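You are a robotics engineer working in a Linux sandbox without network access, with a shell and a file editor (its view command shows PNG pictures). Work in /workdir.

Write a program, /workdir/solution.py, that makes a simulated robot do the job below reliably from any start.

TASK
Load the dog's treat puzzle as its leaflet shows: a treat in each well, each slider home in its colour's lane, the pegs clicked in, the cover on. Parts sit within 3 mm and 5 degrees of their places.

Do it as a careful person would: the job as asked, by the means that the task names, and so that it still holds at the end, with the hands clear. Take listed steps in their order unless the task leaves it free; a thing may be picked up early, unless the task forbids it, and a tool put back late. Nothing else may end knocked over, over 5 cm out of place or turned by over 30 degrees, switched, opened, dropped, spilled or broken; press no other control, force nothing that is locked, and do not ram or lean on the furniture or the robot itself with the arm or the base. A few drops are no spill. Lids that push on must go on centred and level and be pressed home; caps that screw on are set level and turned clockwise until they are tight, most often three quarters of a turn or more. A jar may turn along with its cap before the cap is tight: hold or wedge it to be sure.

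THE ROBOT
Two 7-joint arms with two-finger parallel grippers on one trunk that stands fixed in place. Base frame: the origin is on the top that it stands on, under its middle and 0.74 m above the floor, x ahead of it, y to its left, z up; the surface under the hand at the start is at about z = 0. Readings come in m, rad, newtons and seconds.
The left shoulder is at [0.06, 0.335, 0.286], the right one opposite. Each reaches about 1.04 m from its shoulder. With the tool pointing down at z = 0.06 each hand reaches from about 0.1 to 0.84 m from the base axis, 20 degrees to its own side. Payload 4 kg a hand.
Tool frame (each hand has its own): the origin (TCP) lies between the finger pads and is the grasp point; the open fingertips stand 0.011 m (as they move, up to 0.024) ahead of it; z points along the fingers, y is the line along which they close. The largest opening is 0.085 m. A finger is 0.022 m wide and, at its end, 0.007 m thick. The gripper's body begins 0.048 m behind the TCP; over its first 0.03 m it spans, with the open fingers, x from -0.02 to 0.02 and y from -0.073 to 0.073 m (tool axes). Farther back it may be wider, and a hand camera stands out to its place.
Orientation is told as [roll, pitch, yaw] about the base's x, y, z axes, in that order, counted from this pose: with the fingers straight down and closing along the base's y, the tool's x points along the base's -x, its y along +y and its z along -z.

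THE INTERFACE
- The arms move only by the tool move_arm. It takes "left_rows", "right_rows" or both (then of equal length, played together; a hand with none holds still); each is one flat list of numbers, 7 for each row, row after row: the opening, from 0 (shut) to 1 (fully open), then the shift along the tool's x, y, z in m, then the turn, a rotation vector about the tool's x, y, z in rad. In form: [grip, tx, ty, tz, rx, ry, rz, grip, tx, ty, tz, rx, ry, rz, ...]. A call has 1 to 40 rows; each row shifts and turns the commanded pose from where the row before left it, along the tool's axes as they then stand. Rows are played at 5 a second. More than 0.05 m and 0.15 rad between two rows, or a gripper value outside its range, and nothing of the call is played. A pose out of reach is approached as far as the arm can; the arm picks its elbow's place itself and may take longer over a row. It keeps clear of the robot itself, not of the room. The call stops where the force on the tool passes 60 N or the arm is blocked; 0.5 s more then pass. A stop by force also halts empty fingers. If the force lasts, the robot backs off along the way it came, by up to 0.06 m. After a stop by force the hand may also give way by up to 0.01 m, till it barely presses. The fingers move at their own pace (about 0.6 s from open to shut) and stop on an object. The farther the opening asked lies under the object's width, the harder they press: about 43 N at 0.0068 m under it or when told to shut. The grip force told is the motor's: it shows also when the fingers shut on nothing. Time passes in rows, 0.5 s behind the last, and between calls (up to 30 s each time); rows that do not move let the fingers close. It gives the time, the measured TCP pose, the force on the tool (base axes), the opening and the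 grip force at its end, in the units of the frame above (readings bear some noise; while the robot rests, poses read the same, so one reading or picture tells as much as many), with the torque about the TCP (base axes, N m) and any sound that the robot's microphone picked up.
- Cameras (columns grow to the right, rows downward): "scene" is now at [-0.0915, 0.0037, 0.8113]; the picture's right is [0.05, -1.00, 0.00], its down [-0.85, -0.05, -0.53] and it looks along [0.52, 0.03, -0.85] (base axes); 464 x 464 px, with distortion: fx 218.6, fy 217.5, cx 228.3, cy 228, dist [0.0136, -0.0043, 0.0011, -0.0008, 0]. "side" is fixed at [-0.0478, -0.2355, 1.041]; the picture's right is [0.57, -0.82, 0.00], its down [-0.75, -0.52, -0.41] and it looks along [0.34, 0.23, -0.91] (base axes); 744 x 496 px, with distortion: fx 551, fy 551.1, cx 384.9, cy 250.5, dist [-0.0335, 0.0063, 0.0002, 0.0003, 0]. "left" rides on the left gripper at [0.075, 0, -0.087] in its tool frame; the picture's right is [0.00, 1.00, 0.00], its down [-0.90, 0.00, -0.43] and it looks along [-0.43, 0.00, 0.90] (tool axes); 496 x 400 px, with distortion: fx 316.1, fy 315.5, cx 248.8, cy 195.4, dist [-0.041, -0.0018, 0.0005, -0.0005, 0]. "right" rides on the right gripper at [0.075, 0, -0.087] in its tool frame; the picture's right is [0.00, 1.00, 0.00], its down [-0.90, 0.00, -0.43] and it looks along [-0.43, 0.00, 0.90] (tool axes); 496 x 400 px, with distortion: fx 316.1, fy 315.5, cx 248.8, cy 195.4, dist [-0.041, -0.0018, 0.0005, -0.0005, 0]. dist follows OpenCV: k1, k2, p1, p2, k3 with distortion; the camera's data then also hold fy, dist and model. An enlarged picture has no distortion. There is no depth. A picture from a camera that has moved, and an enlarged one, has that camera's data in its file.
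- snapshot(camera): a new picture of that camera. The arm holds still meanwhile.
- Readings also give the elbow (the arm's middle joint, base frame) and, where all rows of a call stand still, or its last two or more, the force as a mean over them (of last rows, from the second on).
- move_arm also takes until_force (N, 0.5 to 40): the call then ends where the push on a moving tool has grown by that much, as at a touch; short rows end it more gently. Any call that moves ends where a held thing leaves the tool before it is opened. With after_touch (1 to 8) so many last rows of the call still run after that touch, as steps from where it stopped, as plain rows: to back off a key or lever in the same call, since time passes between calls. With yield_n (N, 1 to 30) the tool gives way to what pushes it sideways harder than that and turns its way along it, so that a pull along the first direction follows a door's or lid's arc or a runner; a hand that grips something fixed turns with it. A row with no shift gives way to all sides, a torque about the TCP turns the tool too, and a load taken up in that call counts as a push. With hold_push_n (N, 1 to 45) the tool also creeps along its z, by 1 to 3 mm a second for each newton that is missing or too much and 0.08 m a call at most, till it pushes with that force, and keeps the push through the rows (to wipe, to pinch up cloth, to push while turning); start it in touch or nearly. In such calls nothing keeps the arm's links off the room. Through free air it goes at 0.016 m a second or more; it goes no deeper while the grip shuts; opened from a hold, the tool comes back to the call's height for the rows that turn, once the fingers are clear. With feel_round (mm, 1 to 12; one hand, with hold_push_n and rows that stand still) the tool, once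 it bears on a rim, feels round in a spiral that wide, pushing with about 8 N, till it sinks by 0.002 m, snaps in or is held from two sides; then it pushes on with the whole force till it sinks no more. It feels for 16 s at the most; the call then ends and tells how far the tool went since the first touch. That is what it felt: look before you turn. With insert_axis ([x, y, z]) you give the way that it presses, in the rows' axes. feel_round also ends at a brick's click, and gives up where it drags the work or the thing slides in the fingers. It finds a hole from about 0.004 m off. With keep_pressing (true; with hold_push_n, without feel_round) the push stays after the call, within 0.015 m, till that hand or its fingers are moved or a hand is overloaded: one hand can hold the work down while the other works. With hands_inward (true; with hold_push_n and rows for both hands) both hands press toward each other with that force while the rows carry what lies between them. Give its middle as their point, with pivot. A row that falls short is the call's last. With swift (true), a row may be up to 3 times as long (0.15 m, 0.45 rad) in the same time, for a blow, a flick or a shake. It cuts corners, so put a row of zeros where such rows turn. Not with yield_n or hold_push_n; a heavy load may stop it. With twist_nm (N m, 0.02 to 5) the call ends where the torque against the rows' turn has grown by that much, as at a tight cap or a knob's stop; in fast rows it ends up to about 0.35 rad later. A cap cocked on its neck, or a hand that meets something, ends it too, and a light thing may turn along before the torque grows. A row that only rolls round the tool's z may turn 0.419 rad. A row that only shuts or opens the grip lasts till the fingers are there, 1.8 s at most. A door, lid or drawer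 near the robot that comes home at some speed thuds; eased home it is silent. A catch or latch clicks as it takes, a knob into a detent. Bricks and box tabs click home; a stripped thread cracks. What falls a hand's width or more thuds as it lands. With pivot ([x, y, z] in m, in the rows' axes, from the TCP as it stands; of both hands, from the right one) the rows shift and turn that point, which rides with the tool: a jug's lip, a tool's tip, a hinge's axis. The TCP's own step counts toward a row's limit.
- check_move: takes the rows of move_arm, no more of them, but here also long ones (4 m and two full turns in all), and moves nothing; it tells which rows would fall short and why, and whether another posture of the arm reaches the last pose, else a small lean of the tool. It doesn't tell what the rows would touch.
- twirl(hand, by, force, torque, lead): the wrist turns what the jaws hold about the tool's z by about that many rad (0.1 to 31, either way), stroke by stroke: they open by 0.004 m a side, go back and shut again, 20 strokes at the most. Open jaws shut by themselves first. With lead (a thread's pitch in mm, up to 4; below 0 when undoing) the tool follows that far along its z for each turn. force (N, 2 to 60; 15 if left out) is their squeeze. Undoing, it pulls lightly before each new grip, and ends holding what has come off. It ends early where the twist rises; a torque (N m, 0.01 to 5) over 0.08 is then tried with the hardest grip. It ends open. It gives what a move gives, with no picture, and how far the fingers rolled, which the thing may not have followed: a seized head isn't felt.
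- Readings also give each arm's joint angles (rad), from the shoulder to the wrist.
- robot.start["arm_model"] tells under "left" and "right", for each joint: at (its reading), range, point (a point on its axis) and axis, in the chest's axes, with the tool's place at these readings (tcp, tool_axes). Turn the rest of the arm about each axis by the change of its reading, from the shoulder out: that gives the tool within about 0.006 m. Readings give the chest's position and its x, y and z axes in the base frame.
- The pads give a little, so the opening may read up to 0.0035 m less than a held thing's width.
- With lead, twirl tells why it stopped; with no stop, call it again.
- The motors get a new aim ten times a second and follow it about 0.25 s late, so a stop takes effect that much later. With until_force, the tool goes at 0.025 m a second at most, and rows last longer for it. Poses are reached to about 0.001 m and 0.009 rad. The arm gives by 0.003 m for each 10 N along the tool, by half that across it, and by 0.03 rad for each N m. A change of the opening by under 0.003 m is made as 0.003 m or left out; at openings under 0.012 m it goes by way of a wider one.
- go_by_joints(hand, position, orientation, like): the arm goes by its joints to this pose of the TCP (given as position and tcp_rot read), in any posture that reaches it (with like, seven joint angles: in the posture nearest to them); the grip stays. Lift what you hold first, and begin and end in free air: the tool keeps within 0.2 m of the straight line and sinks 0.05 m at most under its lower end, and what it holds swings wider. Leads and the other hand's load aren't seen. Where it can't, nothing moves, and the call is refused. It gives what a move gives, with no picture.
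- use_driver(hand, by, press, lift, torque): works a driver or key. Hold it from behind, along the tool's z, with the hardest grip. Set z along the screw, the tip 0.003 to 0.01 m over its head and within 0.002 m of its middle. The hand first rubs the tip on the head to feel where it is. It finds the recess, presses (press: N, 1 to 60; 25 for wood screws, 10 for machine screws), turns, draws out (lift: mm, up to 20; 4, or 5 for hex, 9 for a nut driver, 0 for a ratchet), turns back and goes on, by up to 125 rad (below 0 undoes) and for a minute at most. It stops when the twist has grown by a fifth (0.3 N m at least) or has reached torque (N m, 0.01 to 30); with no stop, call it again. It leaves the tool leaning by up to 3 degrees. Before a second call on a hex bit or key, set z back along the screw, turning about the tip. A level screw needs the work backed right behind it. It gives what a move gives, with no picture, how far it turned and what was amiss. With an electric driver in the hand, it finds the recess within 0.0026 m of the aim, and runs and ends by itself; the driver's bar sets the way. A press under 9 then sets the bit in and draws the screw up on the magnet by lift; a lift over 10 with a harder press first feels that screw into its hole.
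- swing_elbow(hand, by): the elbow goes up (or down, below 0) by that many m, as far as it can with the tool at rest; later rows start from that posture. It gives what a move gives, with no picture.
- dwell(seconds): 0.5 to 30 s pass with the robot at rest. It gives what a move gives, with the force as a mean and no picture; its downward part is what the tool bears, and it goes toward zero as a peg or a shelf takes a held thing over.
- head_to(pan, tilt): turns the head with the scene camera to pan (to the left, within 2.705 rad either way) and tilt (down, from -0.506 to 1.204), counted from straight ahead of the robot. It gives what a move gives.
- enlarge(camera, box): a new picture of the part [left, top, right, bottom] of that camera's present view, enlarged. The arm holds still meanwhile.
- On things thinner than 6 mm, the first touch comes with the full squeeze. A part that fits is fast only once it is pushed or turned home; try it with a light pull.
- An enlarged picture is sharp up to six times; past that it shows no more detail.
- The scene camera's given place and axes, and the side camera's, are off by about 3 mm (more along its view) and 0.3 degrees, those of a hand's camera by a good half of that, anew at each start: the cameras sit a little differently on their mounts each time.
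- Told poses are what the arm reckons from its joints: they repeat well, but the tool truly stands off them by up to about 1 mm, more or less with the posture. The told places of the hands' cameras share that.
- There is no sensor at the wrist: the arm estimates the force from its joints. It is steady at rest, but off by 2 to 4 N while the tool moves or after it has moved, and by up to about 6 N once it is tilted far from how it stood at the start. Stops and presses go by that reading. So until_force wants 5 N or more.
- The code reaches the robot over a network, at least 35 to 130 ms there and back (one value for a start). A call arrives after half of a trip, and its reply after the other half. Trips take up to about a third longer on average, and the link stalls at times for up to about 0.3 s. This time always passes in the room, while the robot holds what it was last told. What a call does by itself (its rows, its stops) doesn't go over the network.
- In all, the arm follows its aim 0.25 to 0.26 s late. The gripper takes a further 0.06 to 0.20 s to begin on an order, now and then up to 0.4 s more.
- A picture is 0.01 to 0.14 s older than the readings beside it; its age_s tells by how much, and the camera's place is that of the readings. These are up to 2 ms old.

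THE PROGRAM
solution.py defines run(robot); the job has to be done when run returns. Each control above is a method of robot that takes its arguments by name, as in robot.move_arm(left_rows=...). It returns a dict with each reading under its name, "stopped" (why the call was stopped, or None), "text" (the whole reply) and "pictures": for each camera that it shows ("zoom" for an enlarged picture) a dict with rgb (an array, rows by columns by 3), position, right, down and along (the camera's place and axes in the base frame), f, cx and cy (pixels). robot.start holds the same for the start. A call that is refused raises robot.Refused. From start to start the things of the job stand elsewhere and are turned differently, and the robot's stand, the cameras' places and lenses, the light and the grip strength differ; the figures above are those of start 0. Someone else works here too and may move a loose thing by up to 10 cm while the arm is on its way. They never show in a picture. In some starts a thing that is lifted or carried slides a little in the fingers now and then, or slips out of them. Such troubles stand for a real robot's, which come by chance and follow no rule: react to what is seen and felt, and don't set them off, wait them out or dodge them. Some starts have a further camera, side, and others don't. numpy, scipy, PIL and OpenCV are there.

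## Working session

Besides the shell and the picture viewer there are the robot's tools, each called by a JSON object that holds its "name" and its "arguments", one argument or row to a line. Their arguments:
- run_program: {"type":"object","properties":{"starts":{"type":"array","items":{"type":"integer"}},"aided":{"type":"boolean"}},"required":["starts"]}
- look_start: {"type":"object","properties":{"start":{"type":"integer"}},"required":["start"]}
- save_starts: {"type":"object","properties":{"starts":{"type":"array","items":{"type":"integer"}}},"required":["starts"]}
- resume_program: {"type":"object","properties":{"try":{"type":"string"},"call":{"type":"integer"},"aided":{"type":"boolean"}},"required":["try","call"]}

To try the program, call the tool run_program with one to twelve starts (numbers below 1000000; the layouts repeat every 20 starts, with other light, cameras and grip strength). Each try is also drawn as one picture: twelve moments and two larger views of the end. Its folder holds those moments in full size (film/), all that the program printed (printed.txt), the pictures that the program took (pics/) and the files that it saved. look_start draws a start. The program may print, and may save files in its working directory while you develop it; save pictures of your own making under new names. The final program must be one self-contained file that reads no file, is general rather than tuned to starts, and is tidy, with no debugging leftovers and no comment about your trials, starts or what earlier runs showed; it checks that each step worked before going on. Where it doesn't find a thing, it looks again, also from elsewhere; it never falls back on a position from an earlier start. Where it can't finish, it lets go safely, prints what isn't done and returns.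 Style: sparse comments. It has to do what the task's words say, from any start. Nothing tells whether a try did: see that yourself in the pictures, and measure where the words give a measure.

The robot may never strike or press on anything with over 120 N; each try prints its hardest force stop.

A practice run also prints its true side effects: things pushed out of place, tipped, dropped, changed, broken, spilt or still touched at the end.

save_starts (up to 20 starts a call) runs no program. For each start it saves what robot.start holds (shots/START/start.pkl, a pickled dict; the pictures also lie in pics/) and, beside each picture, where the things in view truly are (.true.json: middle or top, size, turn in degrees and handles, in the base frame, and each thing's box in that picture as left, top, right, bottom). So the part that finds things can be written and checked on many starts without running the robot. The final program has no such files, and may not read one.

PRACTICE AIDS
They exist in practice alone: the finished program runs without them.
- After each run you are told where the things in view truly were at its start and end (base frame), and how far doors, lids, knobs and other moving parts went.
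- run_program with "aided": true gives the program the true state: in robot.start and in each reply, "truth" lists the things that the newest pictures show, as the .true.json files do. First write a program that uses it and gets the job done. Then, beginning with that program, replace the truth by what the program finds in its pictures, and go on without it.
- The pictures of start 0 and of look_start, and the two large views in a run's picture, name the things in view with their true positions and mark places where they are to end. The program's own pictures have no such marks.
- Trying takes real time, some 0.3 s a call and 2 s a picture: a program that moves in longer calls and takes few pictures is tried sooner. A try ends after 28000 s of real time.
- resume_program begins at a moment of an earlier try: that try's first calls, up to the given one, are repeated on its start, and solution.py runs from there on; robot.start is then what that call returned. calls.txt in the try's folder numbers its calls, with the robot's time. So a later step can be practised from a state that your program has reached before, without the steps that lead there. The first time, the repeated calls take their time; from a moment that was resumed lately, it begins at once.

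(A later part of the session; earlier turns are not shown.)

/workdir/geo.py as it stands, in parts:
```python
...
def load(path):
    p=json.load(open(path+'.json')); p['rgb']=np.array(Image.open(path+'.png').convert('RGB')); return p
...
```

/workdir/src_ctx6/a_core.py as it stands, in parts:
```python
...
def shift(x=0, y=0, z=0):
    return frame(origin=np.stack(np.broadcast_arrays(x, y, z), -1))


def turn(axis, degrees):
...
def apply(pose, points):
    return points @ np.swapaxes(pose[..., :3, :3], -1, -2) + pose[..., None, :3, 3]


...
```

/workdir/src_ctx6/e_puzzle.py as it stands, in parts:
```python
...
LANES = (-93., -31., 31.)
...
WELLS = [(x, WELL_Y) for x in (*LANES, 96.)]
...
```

```bash
cd /workdir; sed -n 1,75p src/d_parts.py; sed -n 70,170p src/e_puzzle.py; cat src/a_core.py
```

```text
# ---------------------------------------------------------------- parts and how they are seen

def lathe(*profile):
    return np.vstack([ring(radius, z) for radius, z in profile])


def block(half, centre=(0, 0, 0), bevel=0.):
    corners = grid(*[(-1, 1)] * 3)
    return np.vstack([corners * (np.array(half) - bevel * (1 - keep)) for keep in np.eye(3)]) + centre


class Kind:
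    """A part's convex pieces, about its middle and with z up as it sits in the puzzle, and the tilts at which it rests."""

    def __init__(self, name, pieces, spot, grip_radius, rests=(0, 90, 180)):
        self.name, self.pieces, self.spot, self.grip_radius, self.rests = name, pieces, spot, grip_radius, rests
        self.points = np.vstack(pieces)
        self.top = self.points[:, 2].max()
        self.radius = norm(self.points, axis=1).max()


TREAT = Kind('treat', [lathe((10.7, -8), (12.9, -5.6), (12.9, 5.6), (10.7, 8))], 7, 13)
PEG = Kind('peg', [lathe((10, -10), (11, -9), (11, 20), (7, 24)), lathe((3.8, -24), (5, -22.8), (5, -10))], 8, 11)
COVER = Kind('cover', [lathe((22.4, -24.5), (23.4, -23.3), (23.4, -3), (21.3, 3.5), (12, 7.5)),
                       lathe((8, 7.5), (8, 22.5), (6, 24.5))], 16, 8, (0, 90, 125))
SLIDERS = [Kind(f'{colour} slider', [block((22.5, 28, 3.5), (0, 0, -11.5), 1), lathe((9, -8), (9, 13), (7, 15))],
                18, 9, (0, 132, 141))
           for colour in ('red', 'yellow', 'blue')]
RED, YELLOW, BLUE = SLIDERS


def hue_near(view, hue, within):
    return 4 - 4 * np.abs((view.hue - hue + 180) % 360 - 180) / within


def cues(view, kind):
    """Two scores per pixel, positive where it may be of that kind. The first is judged against the surroundings."""
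    if kind is TREAT:
        return (view.redness - 0.35) / 0.07, hue_near(view, 32, 13)
    if kind is YELLOW:
        return (view.hue - 32) / 3.5, np.minimum(hue_near(view, 40, 18), (view.saturation - 0.35) / 0.08)
    if kind is PEG:
        return (view.redness + 0.01) / 0.06, np.minimum((0.41 - view.saturation) / 0.06, (view.rgb[..., 0] - 40) / 15)
    hue, within, least = {RED: (0, 19, 0.12), BLUE: (213, 24, 0.15), COVER: (298, 44, 0.12)}[kind]
    return np.full_like(view.hue, 2), np.minimum(hue_near(view, hue, within), (view.saturation - least) / 0.08)


def tint(view, kind):
    lead, gate = cues(view, kind)
    return np.where((gate > 0) & (view.clear > 0), lead.clip(-2, 6), -2).astype(np.float32)


def disc(radius):
    return cv2.getStructuringElement(cv2.MORPH_ELLIPSE, (2 * int(radius) + 1,) * 2)


def spots(score, scale, kind):
    """How well a patch of the kind's size stands out from what is around it."""
    soft = cv2.GaussianBlur(score.astype(np.float32), (0, 0), 1.5 * scale)
    inner = cv2.erode(soft, disc(0.7 * kind.spot * scale))
    outer = np.sort([cv2.warpAffine(soft, np.c_[np.eye(2), step], soft.shape[::-1], borderValue=-2)
                     for step in ring((kind.radius + 5) * scale, 0, 12)[:, :2]], 0)
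    return np.minimum(inner, inner - outer[-3])


def likeness_to(view, kind, core):
    """How much (-1 to 1) each pixel looks like the part that the core shows."""
    lead, gate = cues(view, kind)
    return np.where(view.clear > 0, np.minimum(lead - max(0, np.median(lead[core]) - 1.2), gate).clip(-1, 1), -1)


def segment(view, kind, near, within=25):
    """The likeness of each pixel to the part that shows nearest to a point, and its blob."""
        shown &= free | (points[:, 2] > level - 1)
    return shown


def match_puzzle(view, pose, reach):
    """Puzzle edges in sight, and the picture's edges that go with them. Straight ones are easily mistaken from afar."""
    use = in_sight(view, pose, EDGE_POINTS) & view.sees(view.project(apply(pose, EDGE_POINTS)))
    if reach > 1.5 and np.count_nonzero(use & EDGE_ROUND) > 50:
        use &= EDGE_ROUND
    points = EDGE_POINTS[use]
    pixels = view.project(apply(pose, points))
    normals = (view.project(apply(pose, points + EDGE_WAYS[use])) - pixels) @ [[0, -1], [1, 0]]
    normals /= norm(normals, axis=1, keepdims=True) + 1e-9
    scale = view.scale(apply(pose, points.mean(0, keepdims=True) if use.any() else EDGE_POINTS[:1]))[0]
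    edges, strength, ok = snap_to_edges(view, pixels, normals, reach * scale)
    return points[ok], normals[ok] / scale, edges[ok], strength[ok]


def fit_puzzle(views, guess, slack=(6, 6, 1, 0, 0, 3), mount_slack=np.zeros(6), reaches=(6, 4, 3, 2, 1.2, 1, 0.8)):
    """The puzzle's pose, a correction to the camera's mount, and the quality of the fit."""
    def unpack(x):
        moved, mount = [copy.copy(view) for view in views], nudge(x[6:] * mount_slack)
        for view in moved:
            view.pose = view.pose @ mount
        return moved, guess @ nudge(x[:6] * slack), mount

    def misfit(x):
        moved, pose, _ = unpack(x)
        return np.concatenate([np.sum((view.project(apply(pose, points)) - edges) * normals, 1)
                               for view, (points, normals, edges, _) in zip(moved, seen)])

    x = np.zeros(12)
    for reach in reaches:
        moved, pose, _ = unpack(x)
        seen = [match_puzzle(view, pose, reach) for view in moved]
        weights = np.concatenate([entry[-1] for entry in seen])
        if len(weights) < 20:
            return guess, np.eye(4), 0.
        x = robust_solve(misfit, x, weights / 20, max(0.3, reach / 3))
    return (*unpack(x)[1:], float(np.mean(weights / (1 + (misfit(x) / 0.5) ** 4))))


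def find_puzzle(views, last=None):
    """Tries where it last was, and each pair of coloured patches that lie as its dots do."""
    def dots(kind):
        found = []
        for view in views:
            _, _, stats, centres = cv2.connectedComponentsWithStats((tint(view, kind) > 0).astype(np.uint8))
            for area, centre in zip(stats[1:, cv2.CC_STAT_AREA], centres[1:]):
                point = view.locate(centre, LANE_FLOOR)[0]
                if 150 < area / view.scale(point) ** 2 < 800:
                    found.append(point)
        return found

    guesses, fits = [] if last is None else [last], []
    for (x0, firsts), (x1, seconds) in itertools.combinations(zip(LANES, map(dots, SLIDERS)), 2):
        for first, second in itertools.product(firsts, seconds):
            heading = np.degrees(np.arctan2(*(second - first)[1::-1]))
            guess = shift(*(first + second) / 2) @ turn('z', heading) @ shift(-(x0 + x1) / 2, -DOT_Y, -LANE_FLOOR)
            if abs(norm(second - first) / (x1 - x0) - 1) < 0.07 and all(norm(origin(guess - other)) > 3 for other in guesses):
                guesses.append(guess)
    for guess in guesses:
        view = min(views, key=lambda view: norm(view.project(origin(guess)) - view.centre + [0, 60]))
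        fits.append(fit_puzzle([view], guess))
    pose, _, quality = max(fits, key=lambda fit: fit[2], default=(None, None, 0))
    if quality < 0.25:
        raise Retry('the puzzle is not seen')
    return shift(z=-pose[2, 3]) @ pose


def fit_in_well(place, views, puzzle):
    """A treat that lies flat in a well shows as a bright, red disc with a dark gap around it."""
    shifts = grid(range(-8, 9), range(-8, 9), (0,)) / 2
    centres = shifts[norm(shifts, axis=1) < 4.5] + place.home

    def level(view, pattern):
        points = (centres[:, None] + pattern).reshape(-1, 3)
        shown = in_sight(view, puzzle, points).reshape(len(centres), -1)
        values = view.sample(np.log(view.rgb[..., 0] + 4) + 3 * view.redness, view.project(apply(puzzle, points)))
        return np.where(shown.sum(1) > 5, (values.reshape(shown.shape) * shown).sum(1) / (shown.sum(1) + 1e-9), np.nan)

    contrast = np.mean([np.nan_to_num(level(view, np.r_[ring(9, 8, 16), ring(4, 8, 6)]) - level(view, ring(14.2, 6, 32)))
                        for view in views], 0)
    return puzzle @ shift(*centres[contrast.argmax()]), 0.25 + contrast.max()


def fit_in_place(place, views, puzzle, near):
    """The pose of a part that sits on the last stretch to its place, and the quality of the fit."""
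    kind, guess = place.kind, puzzle @ shift(*place.nearest(near))
    if kind is TREAT:
        return fit_in_well(place, views, puzzle)
    pose, quality = refit_part(kind, views, guess, np.r_[1.5 + 5 * np.abs(place.way), 3, 3, 2], puzzle)
    point = origin(inv(puzzle) @ pose)
    return pose, quality * (norm(point - place.nearest(point)) < 3 and tilt(pose) < 12)
"""Loads the dog's treat puzzle: treats, sliders, pegs, cover. Lengths are in mm, angles in degrees."""
import collections
import contextlib
import copy
import itertools

import cv2
import numpy as np
from numpy.linalg import inv, norm
from scipy.ndimage import map_coordinates
from scipy.sparse.csgraph import dijkstra
from scipy.spatial.transform import Rotation


class Retry(Exception):
    """A step did not work; it may be tried again after a fresh look."""


# ---------------------------------------------------------------- frames

def frame(rotation=np.eye(3), origin=(0, 0, 0)):
    rotation, origin = np.asarray(rotation, float), np.asarray(origin, float)
    pose = np.zeros(np.broadcast_shapes(rotation.shape[:-2], origin.shape[:-1]) + (4, 4))
    pose[..., :3, :3], pose[..., :3, 3], pose[..., 3, 3] = rotation, origin, 1
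    return pose


def shift(x=0, y=0, z=0):
    return frame(origin=np.stack(np.broadcast_arrays(x, y, z), -1))


def turn(axis, degrees):
    angle = np.radians(degrees)
    i, j = {'x': (1, 2), 'y': (2, 0), 'z': (0, 1)}[axis]
    pose = frame(origin=np.zeros(np.shape(angle) + (3,)))
    pose[..., i, i] = pose[..., j, j] = np.cos(angle)
    pose[..., j, i], pose[..., i, j] = np.sin(angle), -np.sin(angle)
    return pose


def nudge(step):
    """The frame of a shift (mm) and a rotation vector (degrees)."""
    return frame(Rotation.from_rotvec(np.radians(step[3:6])).as_matrix(), step[:3])


def apply(pose, points):
    return points @ np.swapaxes(pose[..., :3, :3], -1, -2) + pose[..., None, :3, 3]


def origin(pose):
    return pose[..., :3, 3]


def tilt(pose):
    return np.degrees(np.arccos(np.clip(pose[..., 2, 2], -1, 1)))


def grid(*axes):
    return np.array(list(itertools.product(*axes)), float)


def ring(radius, z, count=48):
    angle = np.arange(count) * 2 * np.pi / count
    return np.c_[radius * np.cos(angle), radius * np.sin(angle), np.full(count, float(z))]


DOWN = np.diag([-1., 1., -1., 1.])
```

```bash
cd /workdir; for s in 100 101 102 103 104 105 106 107 108; do echo "== $s: $(wc -l < runs/023_start$s/calls.txt) calls"; cat runs/023_start$s/printed.txt; done; cat mk.sh mkfinal.sh dev_t1.py dev_x3.py; cat rep.sh
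```

```text
== 100: 883 calls
Setback: stopped (left hand): the held thing left the tool; the commanded pose is now the measured one
Setback: the treat slipped out
The puzzle is loaded.
== 101: 769 calls
Setback: the yellow slider is not where it was
The puzzle is loaded.
== 102: 758 calls
Setback: stopped (left hand): the held thing left the tool; the commanded pose is now the measured one
The puzzle is loaded.
== 103: 801 calls
Setback: the treat is not gripped well
Setback: the blue slider is not where it was
The puzzle is loaded.
== 104: 682 calls
Setback: the cover is not where it was
The puzzle is loaded.
== 105: 651 calls
The puzzle is loaded.
== 106: 638 calls
The puzzle is loaded.
== 107: 628 calls
The puzzle is loaded.
== 108: 779 calls
Setback: stopped (left hand): the held thing left the tool; the commanded pose is now the measured one
Setback: the peg slipped out
Setback: the peg is not where it was
The puzzle is loaded.
#!/bin/bash
cd /workdir; cat src/*.py dev_hooks.py $1 > solution.py; python3 -m pyflakes solution.py 2>/dev/null | grep -v redefinition | head; python3 -m py_compile solution.py
#!/bin/bash
cd /workdir; cat src/*.py | grep -v '^ *note(' > solution.py; python3 -m pyflakes solution.py; python3 -m py_compile solution.py; grep -n "LAST\|heard(\|traceback" solution.py; wc solution.py
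SETBACKS_IN_A_ROW=8

_complete=Job.complete
def _sab(self):
    try:
        self.wake(); self.take_stock()
    except Retry as e: note('SAB fail',e)
    for what in ('cover',):
        try:
            if what in ('slider','cover'):
                for part in [p for p in self.scene.loose if (p.kind in SLIDERS if what=='slider' else p.kind is COVER)]:
                    gs=[g for g in self.grasps(part) if 44<tilt(g.grip.tool@DOWN)<50 and (what=='cover' or abs(g.grip.tool[0,1])>0.99)]
                    if gs: break
                self.pick(part,gs[0])
                P=frame((SPINS[::2,None]@turn('y',np.arange(-54,55,3))@DOWN@self.hold.pose)[...,:3,:3].reshape(-1,3,3))
                P=P[np.abs(tilt(P)-(100 if what=='slider' else 99))<3]; P=shift(z=2-apply(P,part.kind.points)[...,2].min(-1))@P
                spots=np.reshape(free_spots(self.scene,part),(-1,1,3))
                self.put_down(self.choose((frame(origin=spots)@P).reshape(-1,4,4),np.repeat(np.arange(len(spots))/5,len(P))))
            else:
                for part in sorted([p for p in self.scene.loose if p.kind is PEG],key=lambda p:p.pose[0,3]):
                    if what=='stem': gs=[g for g in self.grasps(part) if g.grip.width==10]
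                    else: gs=[g for g in find_grasps(self.space(part),PEG,part.pose,skew=turn('z',10)) if g.grip.width==48]
                    if gs: break
                note('SAB',what)
                try: self.pick(part,gs[0])
                except Retry as e: note('SAB pick',e)
                if self.hold: self.put_aside()
                self.inspect(part)
            note('SAB done',what)
        except Exception as e:
            note('SAB fail',what,repr(e)); self.back_off()
            if self.hold: self.put_aside()
    self.wake=lambda:None
    for _ in range(4):
        try:
            if self.hold: self.put_aside()
            self.take_stock(); self.fill(PLACES[10]); break
        except Retry as e:
            print('Setback',e); note('SETBACK',e); self.setbacks+=1; self.back_off()
Job.complete=_sab
#!/bin/bash
# rep.sh RUN : the notable lines of each try
for d in runs/$1*; do echo == $d; grep -E "$2down True|felt|pressed (32|45)|SETBACK|CRASH|thud|EVENT go|EVENT move_arm stopped.*(block|60|left the)" $d/notes.txt | sed 's/stopped in row.*got//; s/it found no way.*//; s/; the commanded pose is now the measured one//' | cut -c1-170 | head -${3:-40}; done
```

```bash
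cd /workdir; grep -c . runs/02[012]*/notes.txt | head -20; grep -H -B3 -A2 -E "stopped.*(force on the tool|passed|60 N|6[0-9] N)" runs/01[789]*/notes.txt runs/02[012]*/notes.txt | cut -c1-230 | head -60; cat dev_hooks.py; cat dev_t1.py
```

```text
runs/020_start81/notes.txt:295
runs/020_start82/notes.txt:247
runs/020_start83/notes.txt:249
runs/020_start85/notes.txt:306
runs/020_start90/notes.txt:250
runs/020_start91/notes.txt:229
runs/020_start92/notes.txt:264
runs/020_start94/notes.txt:392
runs/021_start85/notes.txt:336
runs/021_start88/notes.txt:261
runs/021_start94/notes.txt:281
runs/021_start97/notes.txt:312
runs/022_start85/notes.txt:55
runs/022_start86/notes.txt:48
runs/022_start97/notes.txt:54
runs/017_start45/notes.txt-374 729 puzzle [-0.25 -0.11 -0.05] 0.69
runs/017_start45/notes.txt-376 731 hold [0.04 1.22 4.83] [0.   0.66 0.  ] 0.72
runs/017_start45/notes.txt-377 731 puzzle [ 0.14  0.13 -0.01] 0.64
runs/017_start45/notes.txt:380 736 EVENT move_arm stopped in row 12 (left hand): the force on the tool changed by as much as was asked; the commanded pose now lies on the row's line, as far along as the tool got 
runs/017_start45/notes.txt-380 736 down True [ 0.15 -0.15  6.8 ] [ 3.3 -1.7  0.4] 0.00 0.00
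runs/017_start45/notes.txt-382 738 hold [0.1  1.57 5.11] [-0.    0.59 -0.  ] 0.73
runs/017_start45/notes.txt-383 738 puzzle [ 0.21 -0.14 -0.03] 0.65
runs/017_start45/notes.txt:384 741 EVENT move_arm stopped in row 12 (left hand): the force on the tool changed by as much as was asked; the commanded pose now lies on the row's line, as far along as the tool got 
runs/017_start45/notes.txt-384 741 down True [-0.23 -0.3   6.43] [ 2.5 -3.6  0.1] 0.00 0.00
runs/017_start45/notes.txt-386 742 hold [-0.    1.46  4.87] [-0.01  0.57  0.  ] 0.72
runs/017_start45/notes.txt-387 742 puzzle [-0.09 -0.16  0.03] 0.65
runs/017_start45/notes.txt:389 746 EVENT move_arm stopped in row 11 (left hand): the force on the tool changed by as much as was asked; the commanded pose now lies on the row's line, as far along as the tool got 
runs/017_start45/notes.txt-389 746 down True [-0.05 -0.3   6.67] [ 2.7 -2.8  0.5] 1.50 0.00
runs/017_start45/notes.txt-391 748 hold [0.01 1.48 4.82] [-0.01  0.62 -0.  ] 0.73
runs/017_start45/notes.txt-392 748 puzzle [-0.06  0.06  0.02] 0.64
runs/017_start45/notes.txt:396 754 EVENT move_arm stopped in row 12 (left hand): the force on the tool changed by as much as was asked; the commanded pose now lies on the row's line, as far along as the tool got 
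runs/017_start45/notes.txt-396 754 down True [0.37 0.74 6.61] [ 1.4 -2.1  1.8] -1.50 0.00
runs/017_start45/notes.txt-398 755 hold [-0.02  1.29  4.75] [-0.   0.6 -0. ] 0.72
runs/017_start45/notes.txt-399 755 puzzle [-0.06  0.29 -0.01] 0.65
runs/017_start45/notes.txt:401 759 EVENT move_arm stopped in row 11 (left hand): the force on the tool changed by as much as was asked; the commanded pose now lies on the row's line, as far along as the tool got 
runs/017_start45/notes.txt-401 759 down True [-0.1  -0.14  6.67] [ 2.5 -0.5  1.7] 0.00 0.80
runs/017_start45/notes.txt-403 760 hold [0.2  1.68 5.12] [-0.01  0.7   0.  ] 0.74
runs/017_start45/notes.txt-404 760 puzzle [ 0.37 -0.4   0.02] 0.64
runs/017_start45/notes.txt:408 766 EVENT move_arm stopped in row 12 (left hand): the force on the tool changed by as much as was asked; the commanded pose now lies on the row's line, as far along as the tool got 
runs/017_start45/notes.txt-408 766 down True [-0.37 -0.29  6.08] [ 0.7 -1.2  0. ] 0.00 -0.80
runs/017_start45/notes.txt-410 767 hold [0.05 1.51 4.87] [-0.01  0.62 -0.  ] 0.71
--
runs/017_start45/notes.txt-489 904 puzzle [ 0.21 -0.15  0.25] 0.80
runs/017_start45/notes.txt-489 904 inplace the peg behind the yellow slider [ 0.39 -0.01  7.28] 1.18 0.93
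runs/017_start45/notes.txt-492 909 puzzle [-0.11 -0.04  0.26] 0.79
runs/017_start45/notes.txt:494 913 EVENT move_arm stopped in row 7 (right hand): the force on the tool changed by as much as was asked; the commanded pose now lies on the row's line, as far along as the tool got 
runs/017_start45/notes.txt-494 913 touch True [-0.33  0.84  3.42] [ 1.8 -0.8  1.5] 
runs/017_start45/notes.txt-495 916 EVENT move_arm None heard: snap
--
runs/017_start45/notes.txt-551 1017 puzzle [-0.52 -0.01 -0.03] 0.76
runs/017_start45/notes.txt-551 1017 inplace the peg behind the blue slider [-0.07 -0.26  6.34] 1.51 0.98
runs/017_start45/notes.txt-554 1021 puzzle [ 0.18 -0.29 -0.05] 0.78
runs/017_start45/notes.txt:556 1025 EVENT move_arm stopped in row 6 (left hand): the force on the tool changed by as much as was asked; the commanded pose now lies on the row's line, as far along as the tool got 
runs/017_start45/notes.txt-556 1025 touch True [-0.09 -0.38  4.42] [ 1.5 -0.5  0.5] 
runs/017_start45/notes.txt-557 1028 EVENT move_arm None heard: snap
--
runs/017_start46/notes.txt-181 387 puzzle [-0.04 -0.22 -0.01] 0.78
runs/017_start46/notes.txt-181 387 inplace a treat in well 3 [-0.5 -3.5  0. ] 0.00 1.19
runs/017_start46/notes.txt-184 394 puzzle [-0.26 -0.2   0.13] 0.79
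runs/017_start46/notes.txt:186 398 EVENT move_arm stopped in row 4 (right hand): the force on the tool changed by as much as was asked; the commanded pose now lies on the row's line, as far along as the tool got 
runs/017_start46/notes.txt-186 398 ontreat True [ 0.47  2.4  -5.58] [1.  0.3 2.1]
runs/017_start46/notes.txt-187 400 dragged None [-0.03  0.6  -5.38] [2.3 1.3 5.1]
--
runs/017_start46/notes.txt-237 486 puzzle [-1.44 -2.12  0.01] 0.79
runs/017_start46/notes.txt-239 488 hold [-0.87 -0.24  0.18] [ 0.01 -0.7  -0.21] 0.87
runs/017_start46/notes.txt-240 488 puzzle [-0.19  0.05  0.04] 0.81
runs/017_start46/notes.txt:241 490 EVENT move_arm stopped in row 6 (left hand): the force on the tool changed by as much as was asked; the commanded pose now lies on the row's line, as far along as the tool got 
runs/017_start46/notes.txt-241 490 down True [ 0.47 -0.27 11.07] [ 0.7 -2.3  1.6] 0.00 0.00
runs/017_start46/notes.txt-243 491 hold [-0.75  0.52 -0.88] [ 0.   -0.97 -0.55] 0.77
--
runs/017_start46/notes.txt-457 868 puzzle [0.4  0.3  0.08] 0.66
runs/017_start46/notes.txt-459 870 hold [ 0.61 -0.69  1.81] [-0.01  0.03 -0.  ] 0.77
runs/017_start46/notes.txt-460 870 puzzle [-0.47  0.55  0.17] 0.60
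runs/017_start46/notes.txt:464 875 EVENT move_arm stopped in row 11 (left hand): the force on the tool changed by as much as was asked; the commanded pose now lies on the row's line, as far along as the tool got 
runs/017_start46/notes.txt-464 875 down True [ 0.24 -0.9   7.61] [-0.5  1.2  1.4] 0.00 0.00


import pickle, time, traceback, re
LAST=[None]; LOG=[]; BENCH=[]; CALLS=[0,0.]; TRUTH=[None]
np.set_printoptions(suppress=True,linewidth=200,precision=2)
_View_init=View.__init__
def _init(self,picture,mount=np.eye(4),tool=None,width=0.):
    _View_init(self,picture,mount,tool,width); p=dict(picture); p['rgb']=np.asarray(p['rgb'],np.uint8); self.raw=(p,mount,tool,width)
View.__init__=_init
def heard(reply): return ' '.join(re.findall(r'[^.\n]*(?:click|thud|sound|heard|crack|snap)[^.\n]*',reply['text']))
def state():
    sc=BENCH[0].scene; h=BENCH[0].hold
    return dict(puzzle=sc.puzzle,boards=sc.boards,stands=sc.stands,leaflets=sc.leaflets,wall=sc.wall,filled=[PLACES.index(p) for p in sc.filled],
        loose=[(p.kind.name,p.pose,p.place and PLACES.index(p.place)) for p in sc.loose],
        arms=[dict(mount=a.mount,calibrated=a.calibrated,opening=a.opening,joints=a.joints,pose=a.pose,width=a.width) for a in BENCH[0].arms],hold=h and (h.arm.name,h.kind.name,h.pose,h.width))
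def note(tag,*a,views=(),kind=None,pose=None):
    line=tag+' '+' '.join(f'{x:.2f}' if isinstance(x,float) else str(x) for x in a)
    open('notes.txt','a').write(f'{CALLS[0]} {CALLS[1]:.0f} {line}\n')
    if tag!='reach':
        LOG.append(dict(tag=tag,line=line,call=CALLS[0],raw=[v.raw for v in views],clear=[np.packbits(v.clear) for v in views],vp=[(v.pose,v.puzzle) for v in views],kind=kind and kind.name,pose=pose,state=state(),truth=TRUTH[0] if views else None))
class Spy:
    def __init__(self,robot): self.robot=robot; self.start=robot.start; self.Refused=robot.Refused
    def __getattr__(self,name):
        def call(**k):
            r=getattr(self.robot,name)(**k)
            if name=='go_by_joints':
                a=getattr(BENCH[0],k['hand']); open('swings.txt','a').write(f"{CALLS[0]+1} {r['clock']-CALLS[1]:.2f} {np.abs(np.degrees(k['like'])-a.joints).max():.1f} {np.abs(np.degrees(k['like'])-np.degrees(r[a.name+'_joint angles'])).max():.1f} {a.joints} {np.degrees(k['like'])}\n")
            LAST[0]=r; CALLS[0]+=1; CALLS[1]=r.get('clock',CALLS[1]); TRUTH[0]=r.get('truth',TRUTH[0])
            if heard(r) or r.get('stopped'): open('notes.txt','a').write(f'{CALLS[0]} {CALLS[1]:.0f} EVENT {name} {r.get("stopped")} {heard(r)}\n')
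            return r
        return call
_Job_init=Job.__init__
def _jinit(self,robot): _Job_init(self,robot); BENCH.append(self)
Job.__init__=_jinit
_run=run
def run(robot):
    try: _run(Spy(robot))
    except Exception: note('CRASH',traceback.format_exc()); print(traceback.format_exc())
    pickle.dump(LOG,open('log.pkl','wb'))
SETBACKS_IN_A_ROW=8
```

```bash
cd /workdir; sed -n 75,270p src/d_parts.py
```

```text
    """The likeness of each pixel to the part that shows nearest to a point, and its blob."""
    scale = view.scale(near)
    shrink = min(1, 1 / scale)
    standing = spots(cv2.resize(tint(view, kind), None, fx=shrink, fy=shrink, interpolation=cv2.INTER_AREA), scale * shrink, kind)
    pixels = np.dstack(np.indices(standing.shape)[::-1]).reshape(-1, 2) / shrink
    off = norm(pixels - view.project(near), axis=1) / scale / within
    peak = np.argmax(np.minimum(standing.ravel(), 1.5) - 0.5 * off - 9 * (off > 1))
    core, around = (cv2.circle(np.zeros_like(view.clear), tuple(pixels[peak].astype(int)), int(radius * scale), 1, -1) > 0
                    for radius in (kind.spot, 1.6 * kind.radius))
    likeness = likeness_to(view, kind, core)
    solid = cv2.morphologyEx((likeness > 0).astype(np.uint8), cv2.MORPH_OPEN, disc(max(1, 2 * scale)))
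    labels = cv2.connectedComponents(solid & around)[1]
    votes = np.bincount(labels[core], minlength=2)[1:]
    if standing.flat[peak] < 0.1 or not votes.any():
        raise Retry(f'no {kind.name} is seen there')
    return likeness, labels == 1 + votes.argmax()


def outline(view, kind, pose, spacing=1.5):
    """Points of the part's outlines in its own frame, their normals in the picture, and which face the background."""
    placed = [apply(pose, piece) for piece in kind.pieces]
    pixels = [view.project(piece).astype(np.float32) for piece in placed]
    hulls = [cv2.convexHull(piece, returnPoints=False)[:, 0] for piece in pixels]
    depths = [norm(piece.mean(0) - origin(view.pose)) for piece in placed]
    step, found = spacing * view.scale(origin(pose)), []
    for k, hull in enumerate(hulls):
        loop = np.r_[hull, hull[0]]
        sides = np.diff(pixels[k][loop], axis=0)
        length = np.r_[0, np.cumsum(norm(sides, axis=1))]
        marks = np.arange(step / 2, length[-1], step)
        points = np.c_[tuple(np.interp(marks, length, column) for column in kind.pieces[k][loop].T)]
        normals = sides[np.searchsorted(length, marks) - 1] @ [[0, -1], [1, 0]]
        outer, shown = np.ones((2, len(marks)), bool)
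        for j in set(range(len(hulls))) - {k}:
            outer = np.array([cv2.pointPolygonTest(pixels[j][hulls[j]], tuple(p), True) < -1
                              for p in view.project(apply(pose, points))])
            shown = outer | (depths[k] < depths[j] and kind is not PEG)
        found.append((points[shown], (normals / norm(normals, axis=1, keepdims=True))[shown], outer[shown]))
    return [np.concatenate(column) for column in zip(*found)]


def snap_to_edges(view, pixels, normals, reach, likeness=None, outer=1):
    """The best edge along each normal, how strong it is, and whether that stretch is in sight."""
    offsets = np.arange(-np.ceil(reach) - 2, np.ceil(reach) + 2.1, 0.5)
    lines = pixels[:, None] + offsets[:, None] * normals[:, None]
    colour = view.sample(view.rgb, lines)
    change = norm((colour[:, 6:-2] - colour[:, 2:-6]) / (colour.mean(1, keepdims=True) + 10), axis=-1)
    strength = change / (change + 0.15)
    if likeness is not None:
        like = view.sample(likeness, lines)
        strength += np.reshape(outer, (-1, 1)) * np.clip(like[:, :-8] - like[:, 8:], -0.3, 1) * (0.3 + 0.7 * strength)
    offsets = offsets[4:-4]
    best = np.argmax(strength * (1 - 0.25 * (offsets / offsets[-1]) ** 2), 1)
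    rows, inner = np.arange(len(best)), np.clip(best, 1, len(offsets) - 2)
    before, at, after = (strength[rows, inner + k] for k in (-1, 0, 1))
    fine = np.clip((after - before) / np.maximum(2 * at - before - after, 1e-6) / 4, -0.25, 0.25)
    return pixels + (offsets[best] + fine)[:, None] * normals, strength[rows, best] * (best == inner), view.sees(lines).all(1)


def robust_solve(misfit, start, weights, tolerance):
    """Gauss-Newton with Cauchy weights, and a unit prior about zero on each unknown."""
    x, eye = np.array(start, float), np.eye(len(start))
    slope = (np.stack([misfit(x + 1e-3 * e) for e in eye], 1) - misfit(x)[:, None]) / 1e-3
    for _ in range(4):
        error = misfit(x)
        weighted = slope.T * weights / (tolerance ** 2 + error ** 2)
        x -= np.linalg.solve(weighted @ slope + eye, weighted @ error + x)
    return x


def fit_part(kind, views, likenesses, guess, slack, axes=np.eye(4), reaches=(7, 5, 3.5, 2.5, 1.5, 1)):
    """Moves the guess, by about slack along and about the axes, until its outlines lie on edges."""
    pivot = frame(axes[:3, :3], origin(guess))

    def posed(x):
        return pivot @ nudge(x * slack) @ inv(pivot) @ guess

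    def misfit(x):
        pose = posed(x)
        return np.concatenate([np.sum((view.project(apply(pose, points)) - edges) * normals, 1) / scale
                               for view, scale, points, normals, edges, *_ in seen])

    x = np.zeros(6)
    for reach in reaches:
        pose, seen = posed(x), []
        for view, likeness in zip(views, likenesses):
            points, normals, outer = outline(view, kind, pose)
            scale = view.scale(origin(pose))
            edges, strength, ok = snap_to_edges(view, view.project(apply(pose, points)), normals, reach * scale, likeness, outer)
            if view.puzzle is not None:
                ok &= in_sight(view, view.puzzle, apply(inv(view.puzzle) @ pose, points))
            seen.append((view, scale, points[ok], normals[ok], edges[ok], outer[ok], strength[ok]))
        weights = np.concatenate([entry[-1] for entry in seen]).clip(0, 1)
        if len(weights) < 10:
            return guess, 0.
        x = robust_solve(misfit, x, weights, max(0.3, reach / 3))
    outer = np.concatenate([entry[-2] for entry in seen])
    return posed(x), float(np.sum(np.where(outer, 1, 0.5) * weights / (1 + (misfit(x) / 0.5) ** 4)) / max(outer.sum(), 10))


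def refit_part(kind, views, guess, slack, axes=np.eye(4), reaches=(7, 5, 3, 2, 1, 0.7)):
    """The same for a part whose pose is roughly known; by edges alone where its colour does not show."""
    likenesses = []
    for view in views:
        core = view.silhouette(*(apply(guess, piece) for piece in kind.pieces)) & view.clear > 0
        likeness = likeness_to(view, kind, core) if core.any() else None
        likenesses.append(likeness if core.any() and np.mean(likeness[core] > 0) > 0.4 else None)
    return fit_part(kind, views, likenesses, guess, np.array(slack), axes, reaches) if views else (guess, 0.)


def fit_held(kind, view, tool, gripped):
    """A held part's pose in the tool's frame. It may have slid or pivoted, and its gloss mirrors other colours."""
    slack, fits = np.array([0.25, 1, 0.6, 0.1, 0.6, 5 * (kind in SLIDERS)]), []
    slides = ((0, 0), (-2, 2.5), (2, 2.5), (0, 5), (-4, 5), (4, 5), (0, 8))
    turns = [(0, 0), (10, 0), (-10, 0)] + [(0, spin) for spin in (6, -6, 13, -13) if kind in SLIDERS]
    for (x, z), (pitch, spin) in itertools.product(slides, turns):
        guess = tool @ shift(x, 0, z + 15) @ turn('y', pitch) @ shift(z=-15) @ gripped @ turn('z', spin)
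        pose, quality = fit_part(kind, [view], [None], guess, slack, tool, (3, 2, 1.2, 0.7))
        pose = inv(tool) @ pose
        fits.append((quality - 0.03 * norm(origin(pose - gripped)[::2]) - 0.012 * abs(pitch), pose, quality))
    return max(fits, key=lambda fit: fit[0])[1:]


def triangulate(views, pixels, near):
    """The point nearest to the rays through these pixels, drawn slightly towards near."""
    left, right = 1e-3 * np.eye(3), 1e-3 * np.array(near, float)
    for view, pixel in zip(views, pixels):
        ray = view.rays(pixel)[0]
        across = np.eye(3) - np.outer(ray, ray)
        left, right = left + across, right + across @ origin(view.pose)
    return np.linalg.solve(left, right)


def attitudes(kind):
    """Groups of ways that the part may lie, each about the middle of its silhouette."""
    if kind in SLIDERS:
        groups = [grid(range(0, 180, 15), (0,), (0,)), grid(range(0, 360, 15), (18,), (0,)),
                  grid(range(0, 360, 15), (18,), (90,)), grid(range(0, 360, 15), (136,), (0, 90))]
    else:
        leans = {TREAT: (25, 45, 68, 90), PEG: (90, 115, 70), COVER: (20, 90, 125)}[kind]
        groups = [np.zeros((1, 3))] + [grid(range(0, 360, 12 if kind is PEG else 24), (lean,), (0,)) for lean in leans]
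        groups += [grid((0,), (180,), (0,))] * (kind is PEG)
    anchor = {TREAT: 0, PEG: -4, COVER: 3}.get(kind, 9)
    return [turn('z', g[:, 0]) @ turn('y', g[:, 1]) @ turn('z', g[:, 2]) @ shift(z=anchor) for g in groups]


def overlap(kind, views, blobs, pose):
    shapes = [view.silhouette(*(apply(pose, piece) for piece in kind.pieces)) & view.clear for view in views]
    return np.mean([np.count_nonzero(shape & blob) / np.count_nonzero(shape | blob) for shape, blob in zip(shapes, blobs)])


def find_pose(kind, views, near, doubt, effort=4):
    """The pose of a loose part that the pictures show near a point, and the quality of the fit (0 to 1)."""
    usable = []
    for view in views:
        try:
            usable.append((view, *segment(view, kind, near)))
        except Retry:
            pass
    if len(usable) < min(2, len(views)) or not usable:
        raise Retry(f'no {kind.name} is seen there')
    views, likenesses, blobs = zip(*usable)
    centre = shift(*triangulate(views, [np.argwhere(blob).mean(0)[::-1] for blob in blobs], near))
    if len(views) == 1:
        centre = shift(*views[0].locate(views[0].project(origin(centre)), near[2])[0])
    if norm(origin(centre) - near) > 60:
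        raise Retry(f'the pictures do not agree on the {kind.name}')
    fits = []

    def attempt(guess, level):
        slack = np.array([8, 8, 8 if len(views) > 1 else 2, 20 * (not level), 20 * (not level), 20])
        pose, edges = fit_part(kind, views, likenesses, guess, slack)
        fits.append((0.6 * edges + 0.4 * overlap(kind, views, blobs, pose) + 0.05 * level - doubt(kind, pose), pose))

    ranked = [sorted(((overlap(kind, views, blobs, pose), k, pose) for pose in centre @ group), key=lambda entry: -entry[0])
              for k, group in enumerate(attitudes(kind))]
    starts = sorted((entry for group in ranked for entry in group[:3]), key=lambda entry: -entry[0])
    attempt(ranked[0][0][2], True)
    for _, k, guess in starts[:2 + 2 * effort]:
        attempt(guess, k == 0)
    random = np.random.default_rng(0)
    for _ in range(10 * effort):
        quality, best = max(fits, key=lambda fit: fit[0])
        if quality > 0.88:
            break
        k = random.integers(len(ranked) - 1)
        guess = ranked[k][random.integers(len(ranked[k]))][2]
        point = origin(guess if random.random() < 0.5 else best) + random.normal(0, 3, 3) * [1, 1, 0]
        attempt(frame(guess[:3, :3], point), k == 0)
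    quality, pose = max(fits, key=lambda fit: fit[0])
    return pose, quality
```

```bash
cd /workdir; grep -H "EVENT" runs/01[6789]*/notes.txt runs/02[012]*/notes.txt | grep -v "changed by as much\|None heard\|left the tool" | cut -c1-220 | head -20; for f in runs/021_start94/notes.txt; do n=$(grep -n "EVENT" $f | grep -v "changed by as much\|None heard\|left the tool" | head -1 | cut -d: -f1); [ -n "$n" ] && sed -n "$((n-6)),$((n+5))p" $f | cut -c1-200; done
```

```text
runs/016_start41/notes.txt:377 745 EVENT move_arm stopped in row 2 (left hand): it sank and bears again, or is held from two sides; the commanded pose is now the measured one 
runs/016_start41/notes.txt:461 867 EVENT move_arm stopped in row 2 (left hand): it sank and bears again, or is held from two sides; the commanded pose is now the measured one 
runs/016_start41/notes.txt:471 885 EVENT move_arm stopped in row 4 (left hand): the force on the tool passed its limit at 60 N (the readings are from after the stop); the commanded pose is now the measured one heard: sna
runs/018_start50/notes.txt:75 184 EVENT go_by_joints stopped (left hand): the arm was blocked (upper arm on something outside); the commanded pose is now the measured one 
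runs/021_start94/notes.txt:406 829 EVENT move_arm stopped in row 1 (left hand): the force on the tool passed its limit at 63 N (the readings are from after the stop); the commanded pose is now the measured one 
391 804 dragged None [ 0.76 -0.51 -0.48] [-2.7  1.1  8.1]
396 808 puzzle [-0.33 -0.13  0.07] 0.83
399 811 puzzle [ 0.44  0.12 -0.08] 0.79
399 811 inplace a treat in well 3 [0.5 1.5 0. ] 0.00 1.45
399 811 plan a treat in well 4 6.85 10.19 False
402 824 pregrasp left 15.00 [ 0.25 -0.03  0.18] 0.72
406 829 EVENT move_arm stopped in row 1 (left hand): the force on the tool passed its limit at 63 N (the readings are from after the stop); the commanded pose is now the measured one 
406 829 gripped 0.00 0 [-0.4 -1.9 -1.5] [0.76 1.2  6.94]
407 830 SETBACK the treat is not gripped well 
422 862 survey [ 304.01 -143.29    0.  ]
429 884 inspect red slider [ 335.79 -412.83   24.81] 0.00 1.11
435 895 inspect blue slider [ 253.53 -435.31   26.23] 131.69 0.84
```

```bash
cd /workdir; export OMP_NUM_THREADS=1; sed -n 1,60p dev.py; python3 - <<'E'
import pickle
L=pickle.load(open('runs/020_start81/log.pkl','rb'))
for e in L[::-1]:
    if e['truth']:
        print(e['line']); print(e['truth']); break
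E
```

```text
import glob,pickle,types,os,time
from PIL import Image
exec(''.join(open(f).read() for f in sorted(glob.glob('/workdir/src/*.py'))))
np.set_printoptions(suppress=True,linewidth=200,precision=2)
def note(*a,**k): pass
def logs(pat='runs/007_start*'):
    for f in sorted(glob.glob(pat+'/log.pkl')):
        yield f.split('start')[1].split('/')[0],pickle.load(open(f,'rb'))
def V(l,mount=np.eye(4)): return View(l['pic'],mount,l['T'],l['w'])
def sheet(ims,cols,name='m1',scale=1):
    ims=[np.dstack([i]*3) if i.ndim==2 else i for i in ims]
    h=max(i.shape[0] for i in ims); w=max(i.shape[1] for i in ims); rows=-(-len(ims)//cols)
    o=np.zeros((rows*h,cols*w,3),np.uint8)
    for k,i in enumerate(ims): o[k//cols*h:k//cols*h+i.shape[0],k%cols*w:k%cols*w+i.shape[1]]=np.clip(i,0,255)
    if scale!=1: o=cv2.resize(o,None,fx=scale,fy=scale,interpolation=cv2.INTER_AREA if scale<1 else cv2.INTER_CUBIC)
    Image.fromarray(o).save(f'pics/{name}.png')
KINDS={k.name:k for k in (TREAT,PEG,COVER,*SLIDERS)}
def runlog(pat):
    return pickle.load(open(sorted(glob.glob(f'runs/{pat}*/log.pkl'))[-1],'rb'))
def views(l):
    out=[]
    for k,(r,c) in enumerate(zip(l['raw'],l['clear'])):
        v=View(*r)
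        if 'vp' in l: v.pose,v.puzzle=l['vp'][k]
        pass; v.clear=np.unpackbits(c)[:v.clear.size].reshape(v.clear.shape).copy(); out.append(v)
    return out
def drawn(v,kind=None,pose=None,dim=True):
    im=np.clip(v.rgb,0,255).astype(np.uint8).copy()
    if dim: im[v.clear==0]=im[v.clear==0]//2+30
    if pose is not None:
        pts=apply(pose,outline(v,kind,pose)[0] if kind else EDGE_POINTS)
        for u in v.project(pts): cv2.circle(im,tuple(np.round(u).astype(int)),1,(0,255,255),-1)
    return im
def show(pat,tags,cols=4,scale=0.7,sl=slice(None)):
    L=[l for l in runlog(pat) if any(l['line'].startswith(t) for t in tags)][sl]
    for l in L: print(l['line'])
    sheet([drawn(v,KINDS.get(l['kind']),l['pose']) for l in L for v in views(l)],cols,scale=scale)
def bench(l):
    """A Job with the state of a log entry, without a robot."""
    st=l['state']; start=pickle.load(open('shots/0/start.pkl','rb'))
    J=Job(types.SimpleNamespace(start=start,Refused=KeyError)); S=J.scene
    for k in ('puzzle','boards','stands','leaflets','wall'): setattr(S,k,st[k])
    S.draw_fixtures(); S.filled=[PLACES[k] for k in st['filled']]
    for n,p,pl in st['loose']:
        S.loose.append(Part(KINDS[n],p)); S.loose[-1].place=None if pl is None else PLACES[pl]
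    for a,d in zip(J.arms,st['arms']): a.__dict__.update(d)
    if st['hold']:
        a=getattr(J,st['hold'][0]); J.hold=Hold(a,Part(KINDS[st['hold'][1]],a.pose@st['hold'][2]),st['hold'][2])
    return J
inplace the cover on [-0.71  0.38  0.99] 1.06 1.20
[{'name': 'treat puzzle', 'centre': [0.301, -0.048, 0.019], 'size': [0.26, 0.175, 0.038], 'yaw': 33.0, 'tilt': 0, 'foot_top_z': [0.0, 0.038]}, {'name': 'round dog treat', 'centre': [0.2, -0.062, 0.015], 'size': [0.026, 0.026, 0.016], 'yaw': -45.0, 'tilt': 0, 'foot_top_z': [0.007, 0.023]}, {'name': 'round dog treat', 'centre': [0.304, 0.005, 0.015], 'size': [0.026, 0.026, 0.016], 'yaw': -106.0, 'tilt': 0, 'foot_top_z': [0.007, 0.023]}, {'name': 'round dog treat', 'centre': [0.36, 0.041, 0.015], 'size': [0.026, 0.026, 0.016], 'yaw': -16.0, 'tilt': 0, 'foot_top_z': [0.007, 0.023]}, {'name': 'round dog treat', 'centre': [0.252, -0.028, 0.015], 'size': [0.026, 0.026, 0.016], 'yaw': -73.0, 'tilt': 0, 'foot_top_z': [0.007, 0.023]}, {'name': 'red slider', 'centre': [0.2, -0.06, 0.041], 'size': [0.045, 0.056, 0.03], 'yaw': 33.0, 'tilt': 0, 'foot_top_z': [0.026, 0.056]}, {'name': 'yellow slider', 'centre': [0.251, -0.027, 0.041], 'size': [0.045, 0.056, 0.03], 'yaw': 33.0, 'tilt': 0, 'foot_top_z': [0.026, 0.056]}, {'name': 'blue slider', 'centre': [0.304, 0.007, 0.041], 'size': [0.045, 0.056, 0.03], 'yaw': 33.0, 'tilt': 0, 'foot_top_z': [0.026, 0.056]}, {'name': 'round cover', 'centre': [0.358, 0.041, 0.051], 'size': [0.047, 0.047, 0.049], 'yaw': 38.0, 'tilt': 0, 'foot_top_z': [0.026, 0.075]}, {'name': 'locking peg', 'centre': [0.275, -0.064, 0.036], 'size': [0.022, 0.022, 0.048], 'yaw': 34.0, 'tilt': 0, 'foot_top_z': [0.012, 0.06]}, {'name': 'locking peg', 'centre': [0.223, -0.098, 0.036], 'size': [0.022, 0.022, 0.048], 'yaw': -10.0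, 'tilt': 0, 'foot_top_z': [0.012, 0.06]}, {'name': 'locking peg', 'centre': [0.327, -0.031, 0.036], 'size': [0.022, 0.022, 0.048], 'yaw': -129.0, 'tilt': 1, 'foot_top_z': [0.012, 0.06]}, {'name': 'treat puzzle leaflet', 'centre': [0.616, 0.183, 0.133], 'size': [0.42, 0.193, 0.265], 'yaw': -89.0, 'tilt': 0, 'foot_top_z': [0.0, 0.265]}, {'name': 'treat board', 'centre': [0.345, 0.224, 0.012], 'size': [0.22, 0.24, 0.024], 'yaw': -90.0, 'tilt': 0, 'foot_top_z': [0.0, 0.024]}, {'name': 'slider board', 'centre': [0.335, -0.348, 0.005], 'size': [0.22, 0.24, 0.01], 'yaw': -79.0, 'tilt': 0, 'foot_top_z': [0.0, 0.01]}, {'name': 'oil lamp leaflet', 'centre': [0.619, -0.3, 0.133], 'size': [0.42, 0.193, 0.265], 'yaw': -90.0, 'tilt': 0, 'foot_top_z': [0.0, 0.265]}]
```

```bash
cd /workdir; export OMP_NUM_THREADS=1; cat > t39.py <<'E'
from dev import *
import sys
from scipy.optimize import least_squares
allo=[]
for f in sorted(sum((glob.glob(f'runs/{p}_start*/log.pkl') for p in sys.argv[1:]),[])):
    L=pickle.load(open(f,'rb'))
    if not any(l['line'].startswith('inplace the cover on') for l in L): continue
    seen={}
    Pz=None
    last=[l for l in L if l['truth']]
    T=last[-1]['truth']
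    pz=[t for l in last for t in l['truth'] if t['name']=='treat puzzle'][-1]
    P0=np.array([*(1000*np.array(pz['centre'][:2])),pz['yaw']])
    def loc(p,t): return apply(inv(shift(p[0],p[1])@turn('z',p[2])),1000*np.array([t['centre']]))[0]
    pegs=[t for t in T if t['name']=='locking peg' and t['centre'][2]>0.03]
    def res(p):
        r=[*(p[:2]-P0[:2]),(p[2]-P0[2])]
        for t in pegs:
            q=loc(p,t); r+=[min((q[0]-x for x in LANES),key=abs),q[1]-0.5]
        return r
    p=least_squares(res,P0).x
    out=[]
    for k,(x,y) in enumerate(WELLS):
        c=[loc(p,t) for l in last[-12:] for t in l['truth'] if t['name']=='round dog treat' and norm(loc(p,t)[:2]-[x,y])<8]
        est=[l['line'] for l in L if l['line'].startswith(f'inplace a treat in well {k+1}')]
        e=np.array(est[-1].split('[')[1].split(']')[0].split(),float)
        if c: d=c[-1][:2]-[x,y]; out.append(f'{d.round(1)}|{e[:2]}({len(est)})'); allo.append((*d,*e[:2]))
    print(f.split('/')[1],*out)
a=np.array(allo); print(len(a),'true mean',a[:,:2].mean(0),'est mean',a[:,2:].mean(0),'err sd',(a[:,:2]-a[:,2:]).std(0)); print(np.sort(norm(a[:,:2],axis=1))[-12:])
E
python3 t39.py 019 020 021
```

```text
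019_start60 [ 0.8 -3. ]|[ 0.5 -1. ](2) [ 0.4 -0.8]|[-0.5 -0.5](2) [-0.3 -1.6]|[ 0.5 -0.5](2) [ 0.1 -1.8]|[-0.5 -1. ](2)
019_start61 [ 0.4 -0.7]|[0.5 0. ](2) [ 0.5 -0.2]|[1.  0.5](2) [-1.5 -3. ]|[-1.  -1.5](2) [-1.4  0.4]|[-1.5  0.5](3)
019_start63 [-0.3  0.4]|[0.5 1.5](2) [1.2 0.1]|[1.  1.5](2) [-0.4  0.5]|[0.  0.5](2) [-0.9  0.3]|[-0.  -0.5](2)
019_start64 [0.1 2.3]|[0.  1.5](2) [ 0.7 -2.8]|[ 1.  -1.5](2) [-0.6  2.2]|[-1.5  1. ](2) [-0.8  0.6]|[-1.  0.](2)
019_start67 [-0.   0.7]|[0.5 0. ](2) [-1.  -0.7]|[ 0. -1.](2) [-0.1 -2.1]|[ 0.5 -1.5](2) [-0.  -0.5]|[ 0.5 -1. ](2)
019_start74 [-0.1 -1.3]|[0.5 0. ](2) [-1.  -0.7]|[0.  0.5](2) [-1.1 -2.1]|[ 0.  -0.5](2) [-3.  -0.5]|[-1.5  0.5](3)
020_start81 [ 0.3 -0.4]|[-1.  -0.5](2) [ 0.5 -0. ]|[0.5 0.5](2) [ 0.1 -0.5]|[0.5 0.5](2) [ 1.6 -0.7]|[0.5 0.5](2)
020_start82 [-0.   0.1]|[-0. -1.](2) [-1.  -0.9]|[-1.  -0.5](2) [-0.  -0.8]|[-0.5 -0. ](2) [-1.  -0.8]|[ 0.  -0.5](2)
020_start83 [ 0.5 -1.5]|[0. 0.](2) [-0.2 -0.7]|[-0.5 -0.5](2) [0.9 1.3]|[1. 1.](2) [0.4 0.4]|[0.5 0. ](2)
020_start90 [ 0.7 -0.4]|[ 1.  -0.5](2) [0.9 1.8]|[0.5 1.5](3) [ 0.2 -0. ]|[-0.5  0.5](2) [0.  0.7]|[0.5 0.5](2)
020_start91 [-0.   0.3]|[0. 1.](2) [ 1.2 -1. ]|[1. 0.](2) [-0.2 -0.5]|[-0.5 -1. ](2)
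020_start92 [ 0.4 -0.6]|[-0.5 -0.5](2) [ 0.9 -1.6]|[-1.  -1.5](2) [ 0.2 -0.8]|[-0.5 -0.5](2) [ 0.6 -1.6]|[ 0.5 -0.5](2)
020_start94 [-0.7  0.1]|[-0.5 -0.5](2) [0.4 0.1]|[-0.5 -0.5](2) [ 0.3 -3.8]|[ 1.  -1.5](2) [-2.6 -0.8]|[-1.5  0. ](3)
021_start88 [ 0.5 -0.9]|[-0.5 -1. ](2) [ 0.6 -0.5]|[-0.5 -1. ](2) [ 0.8 -3. ]|[-0.5 -1. ](2) [-0.3  0.6]|[-1.  0.](2)
021_start94 [1.4 1.1]|[0.5 0.5](2) [-0.7 -0.8]|[-0.5 -1. ](2) [-0.5  2.2]|[0.5 1.5](3) [-1.7 -2.9]|[-0.5 -1.5](2)
59 true mean [-0.07 -0.53] est mean [-0.07 -0.17] err sd [0.74 0.85]
[2.24 2.29 2.31 2.32 2.72 2.88 3.05 3.09 3.09 3.31 3.36 3.86]
```

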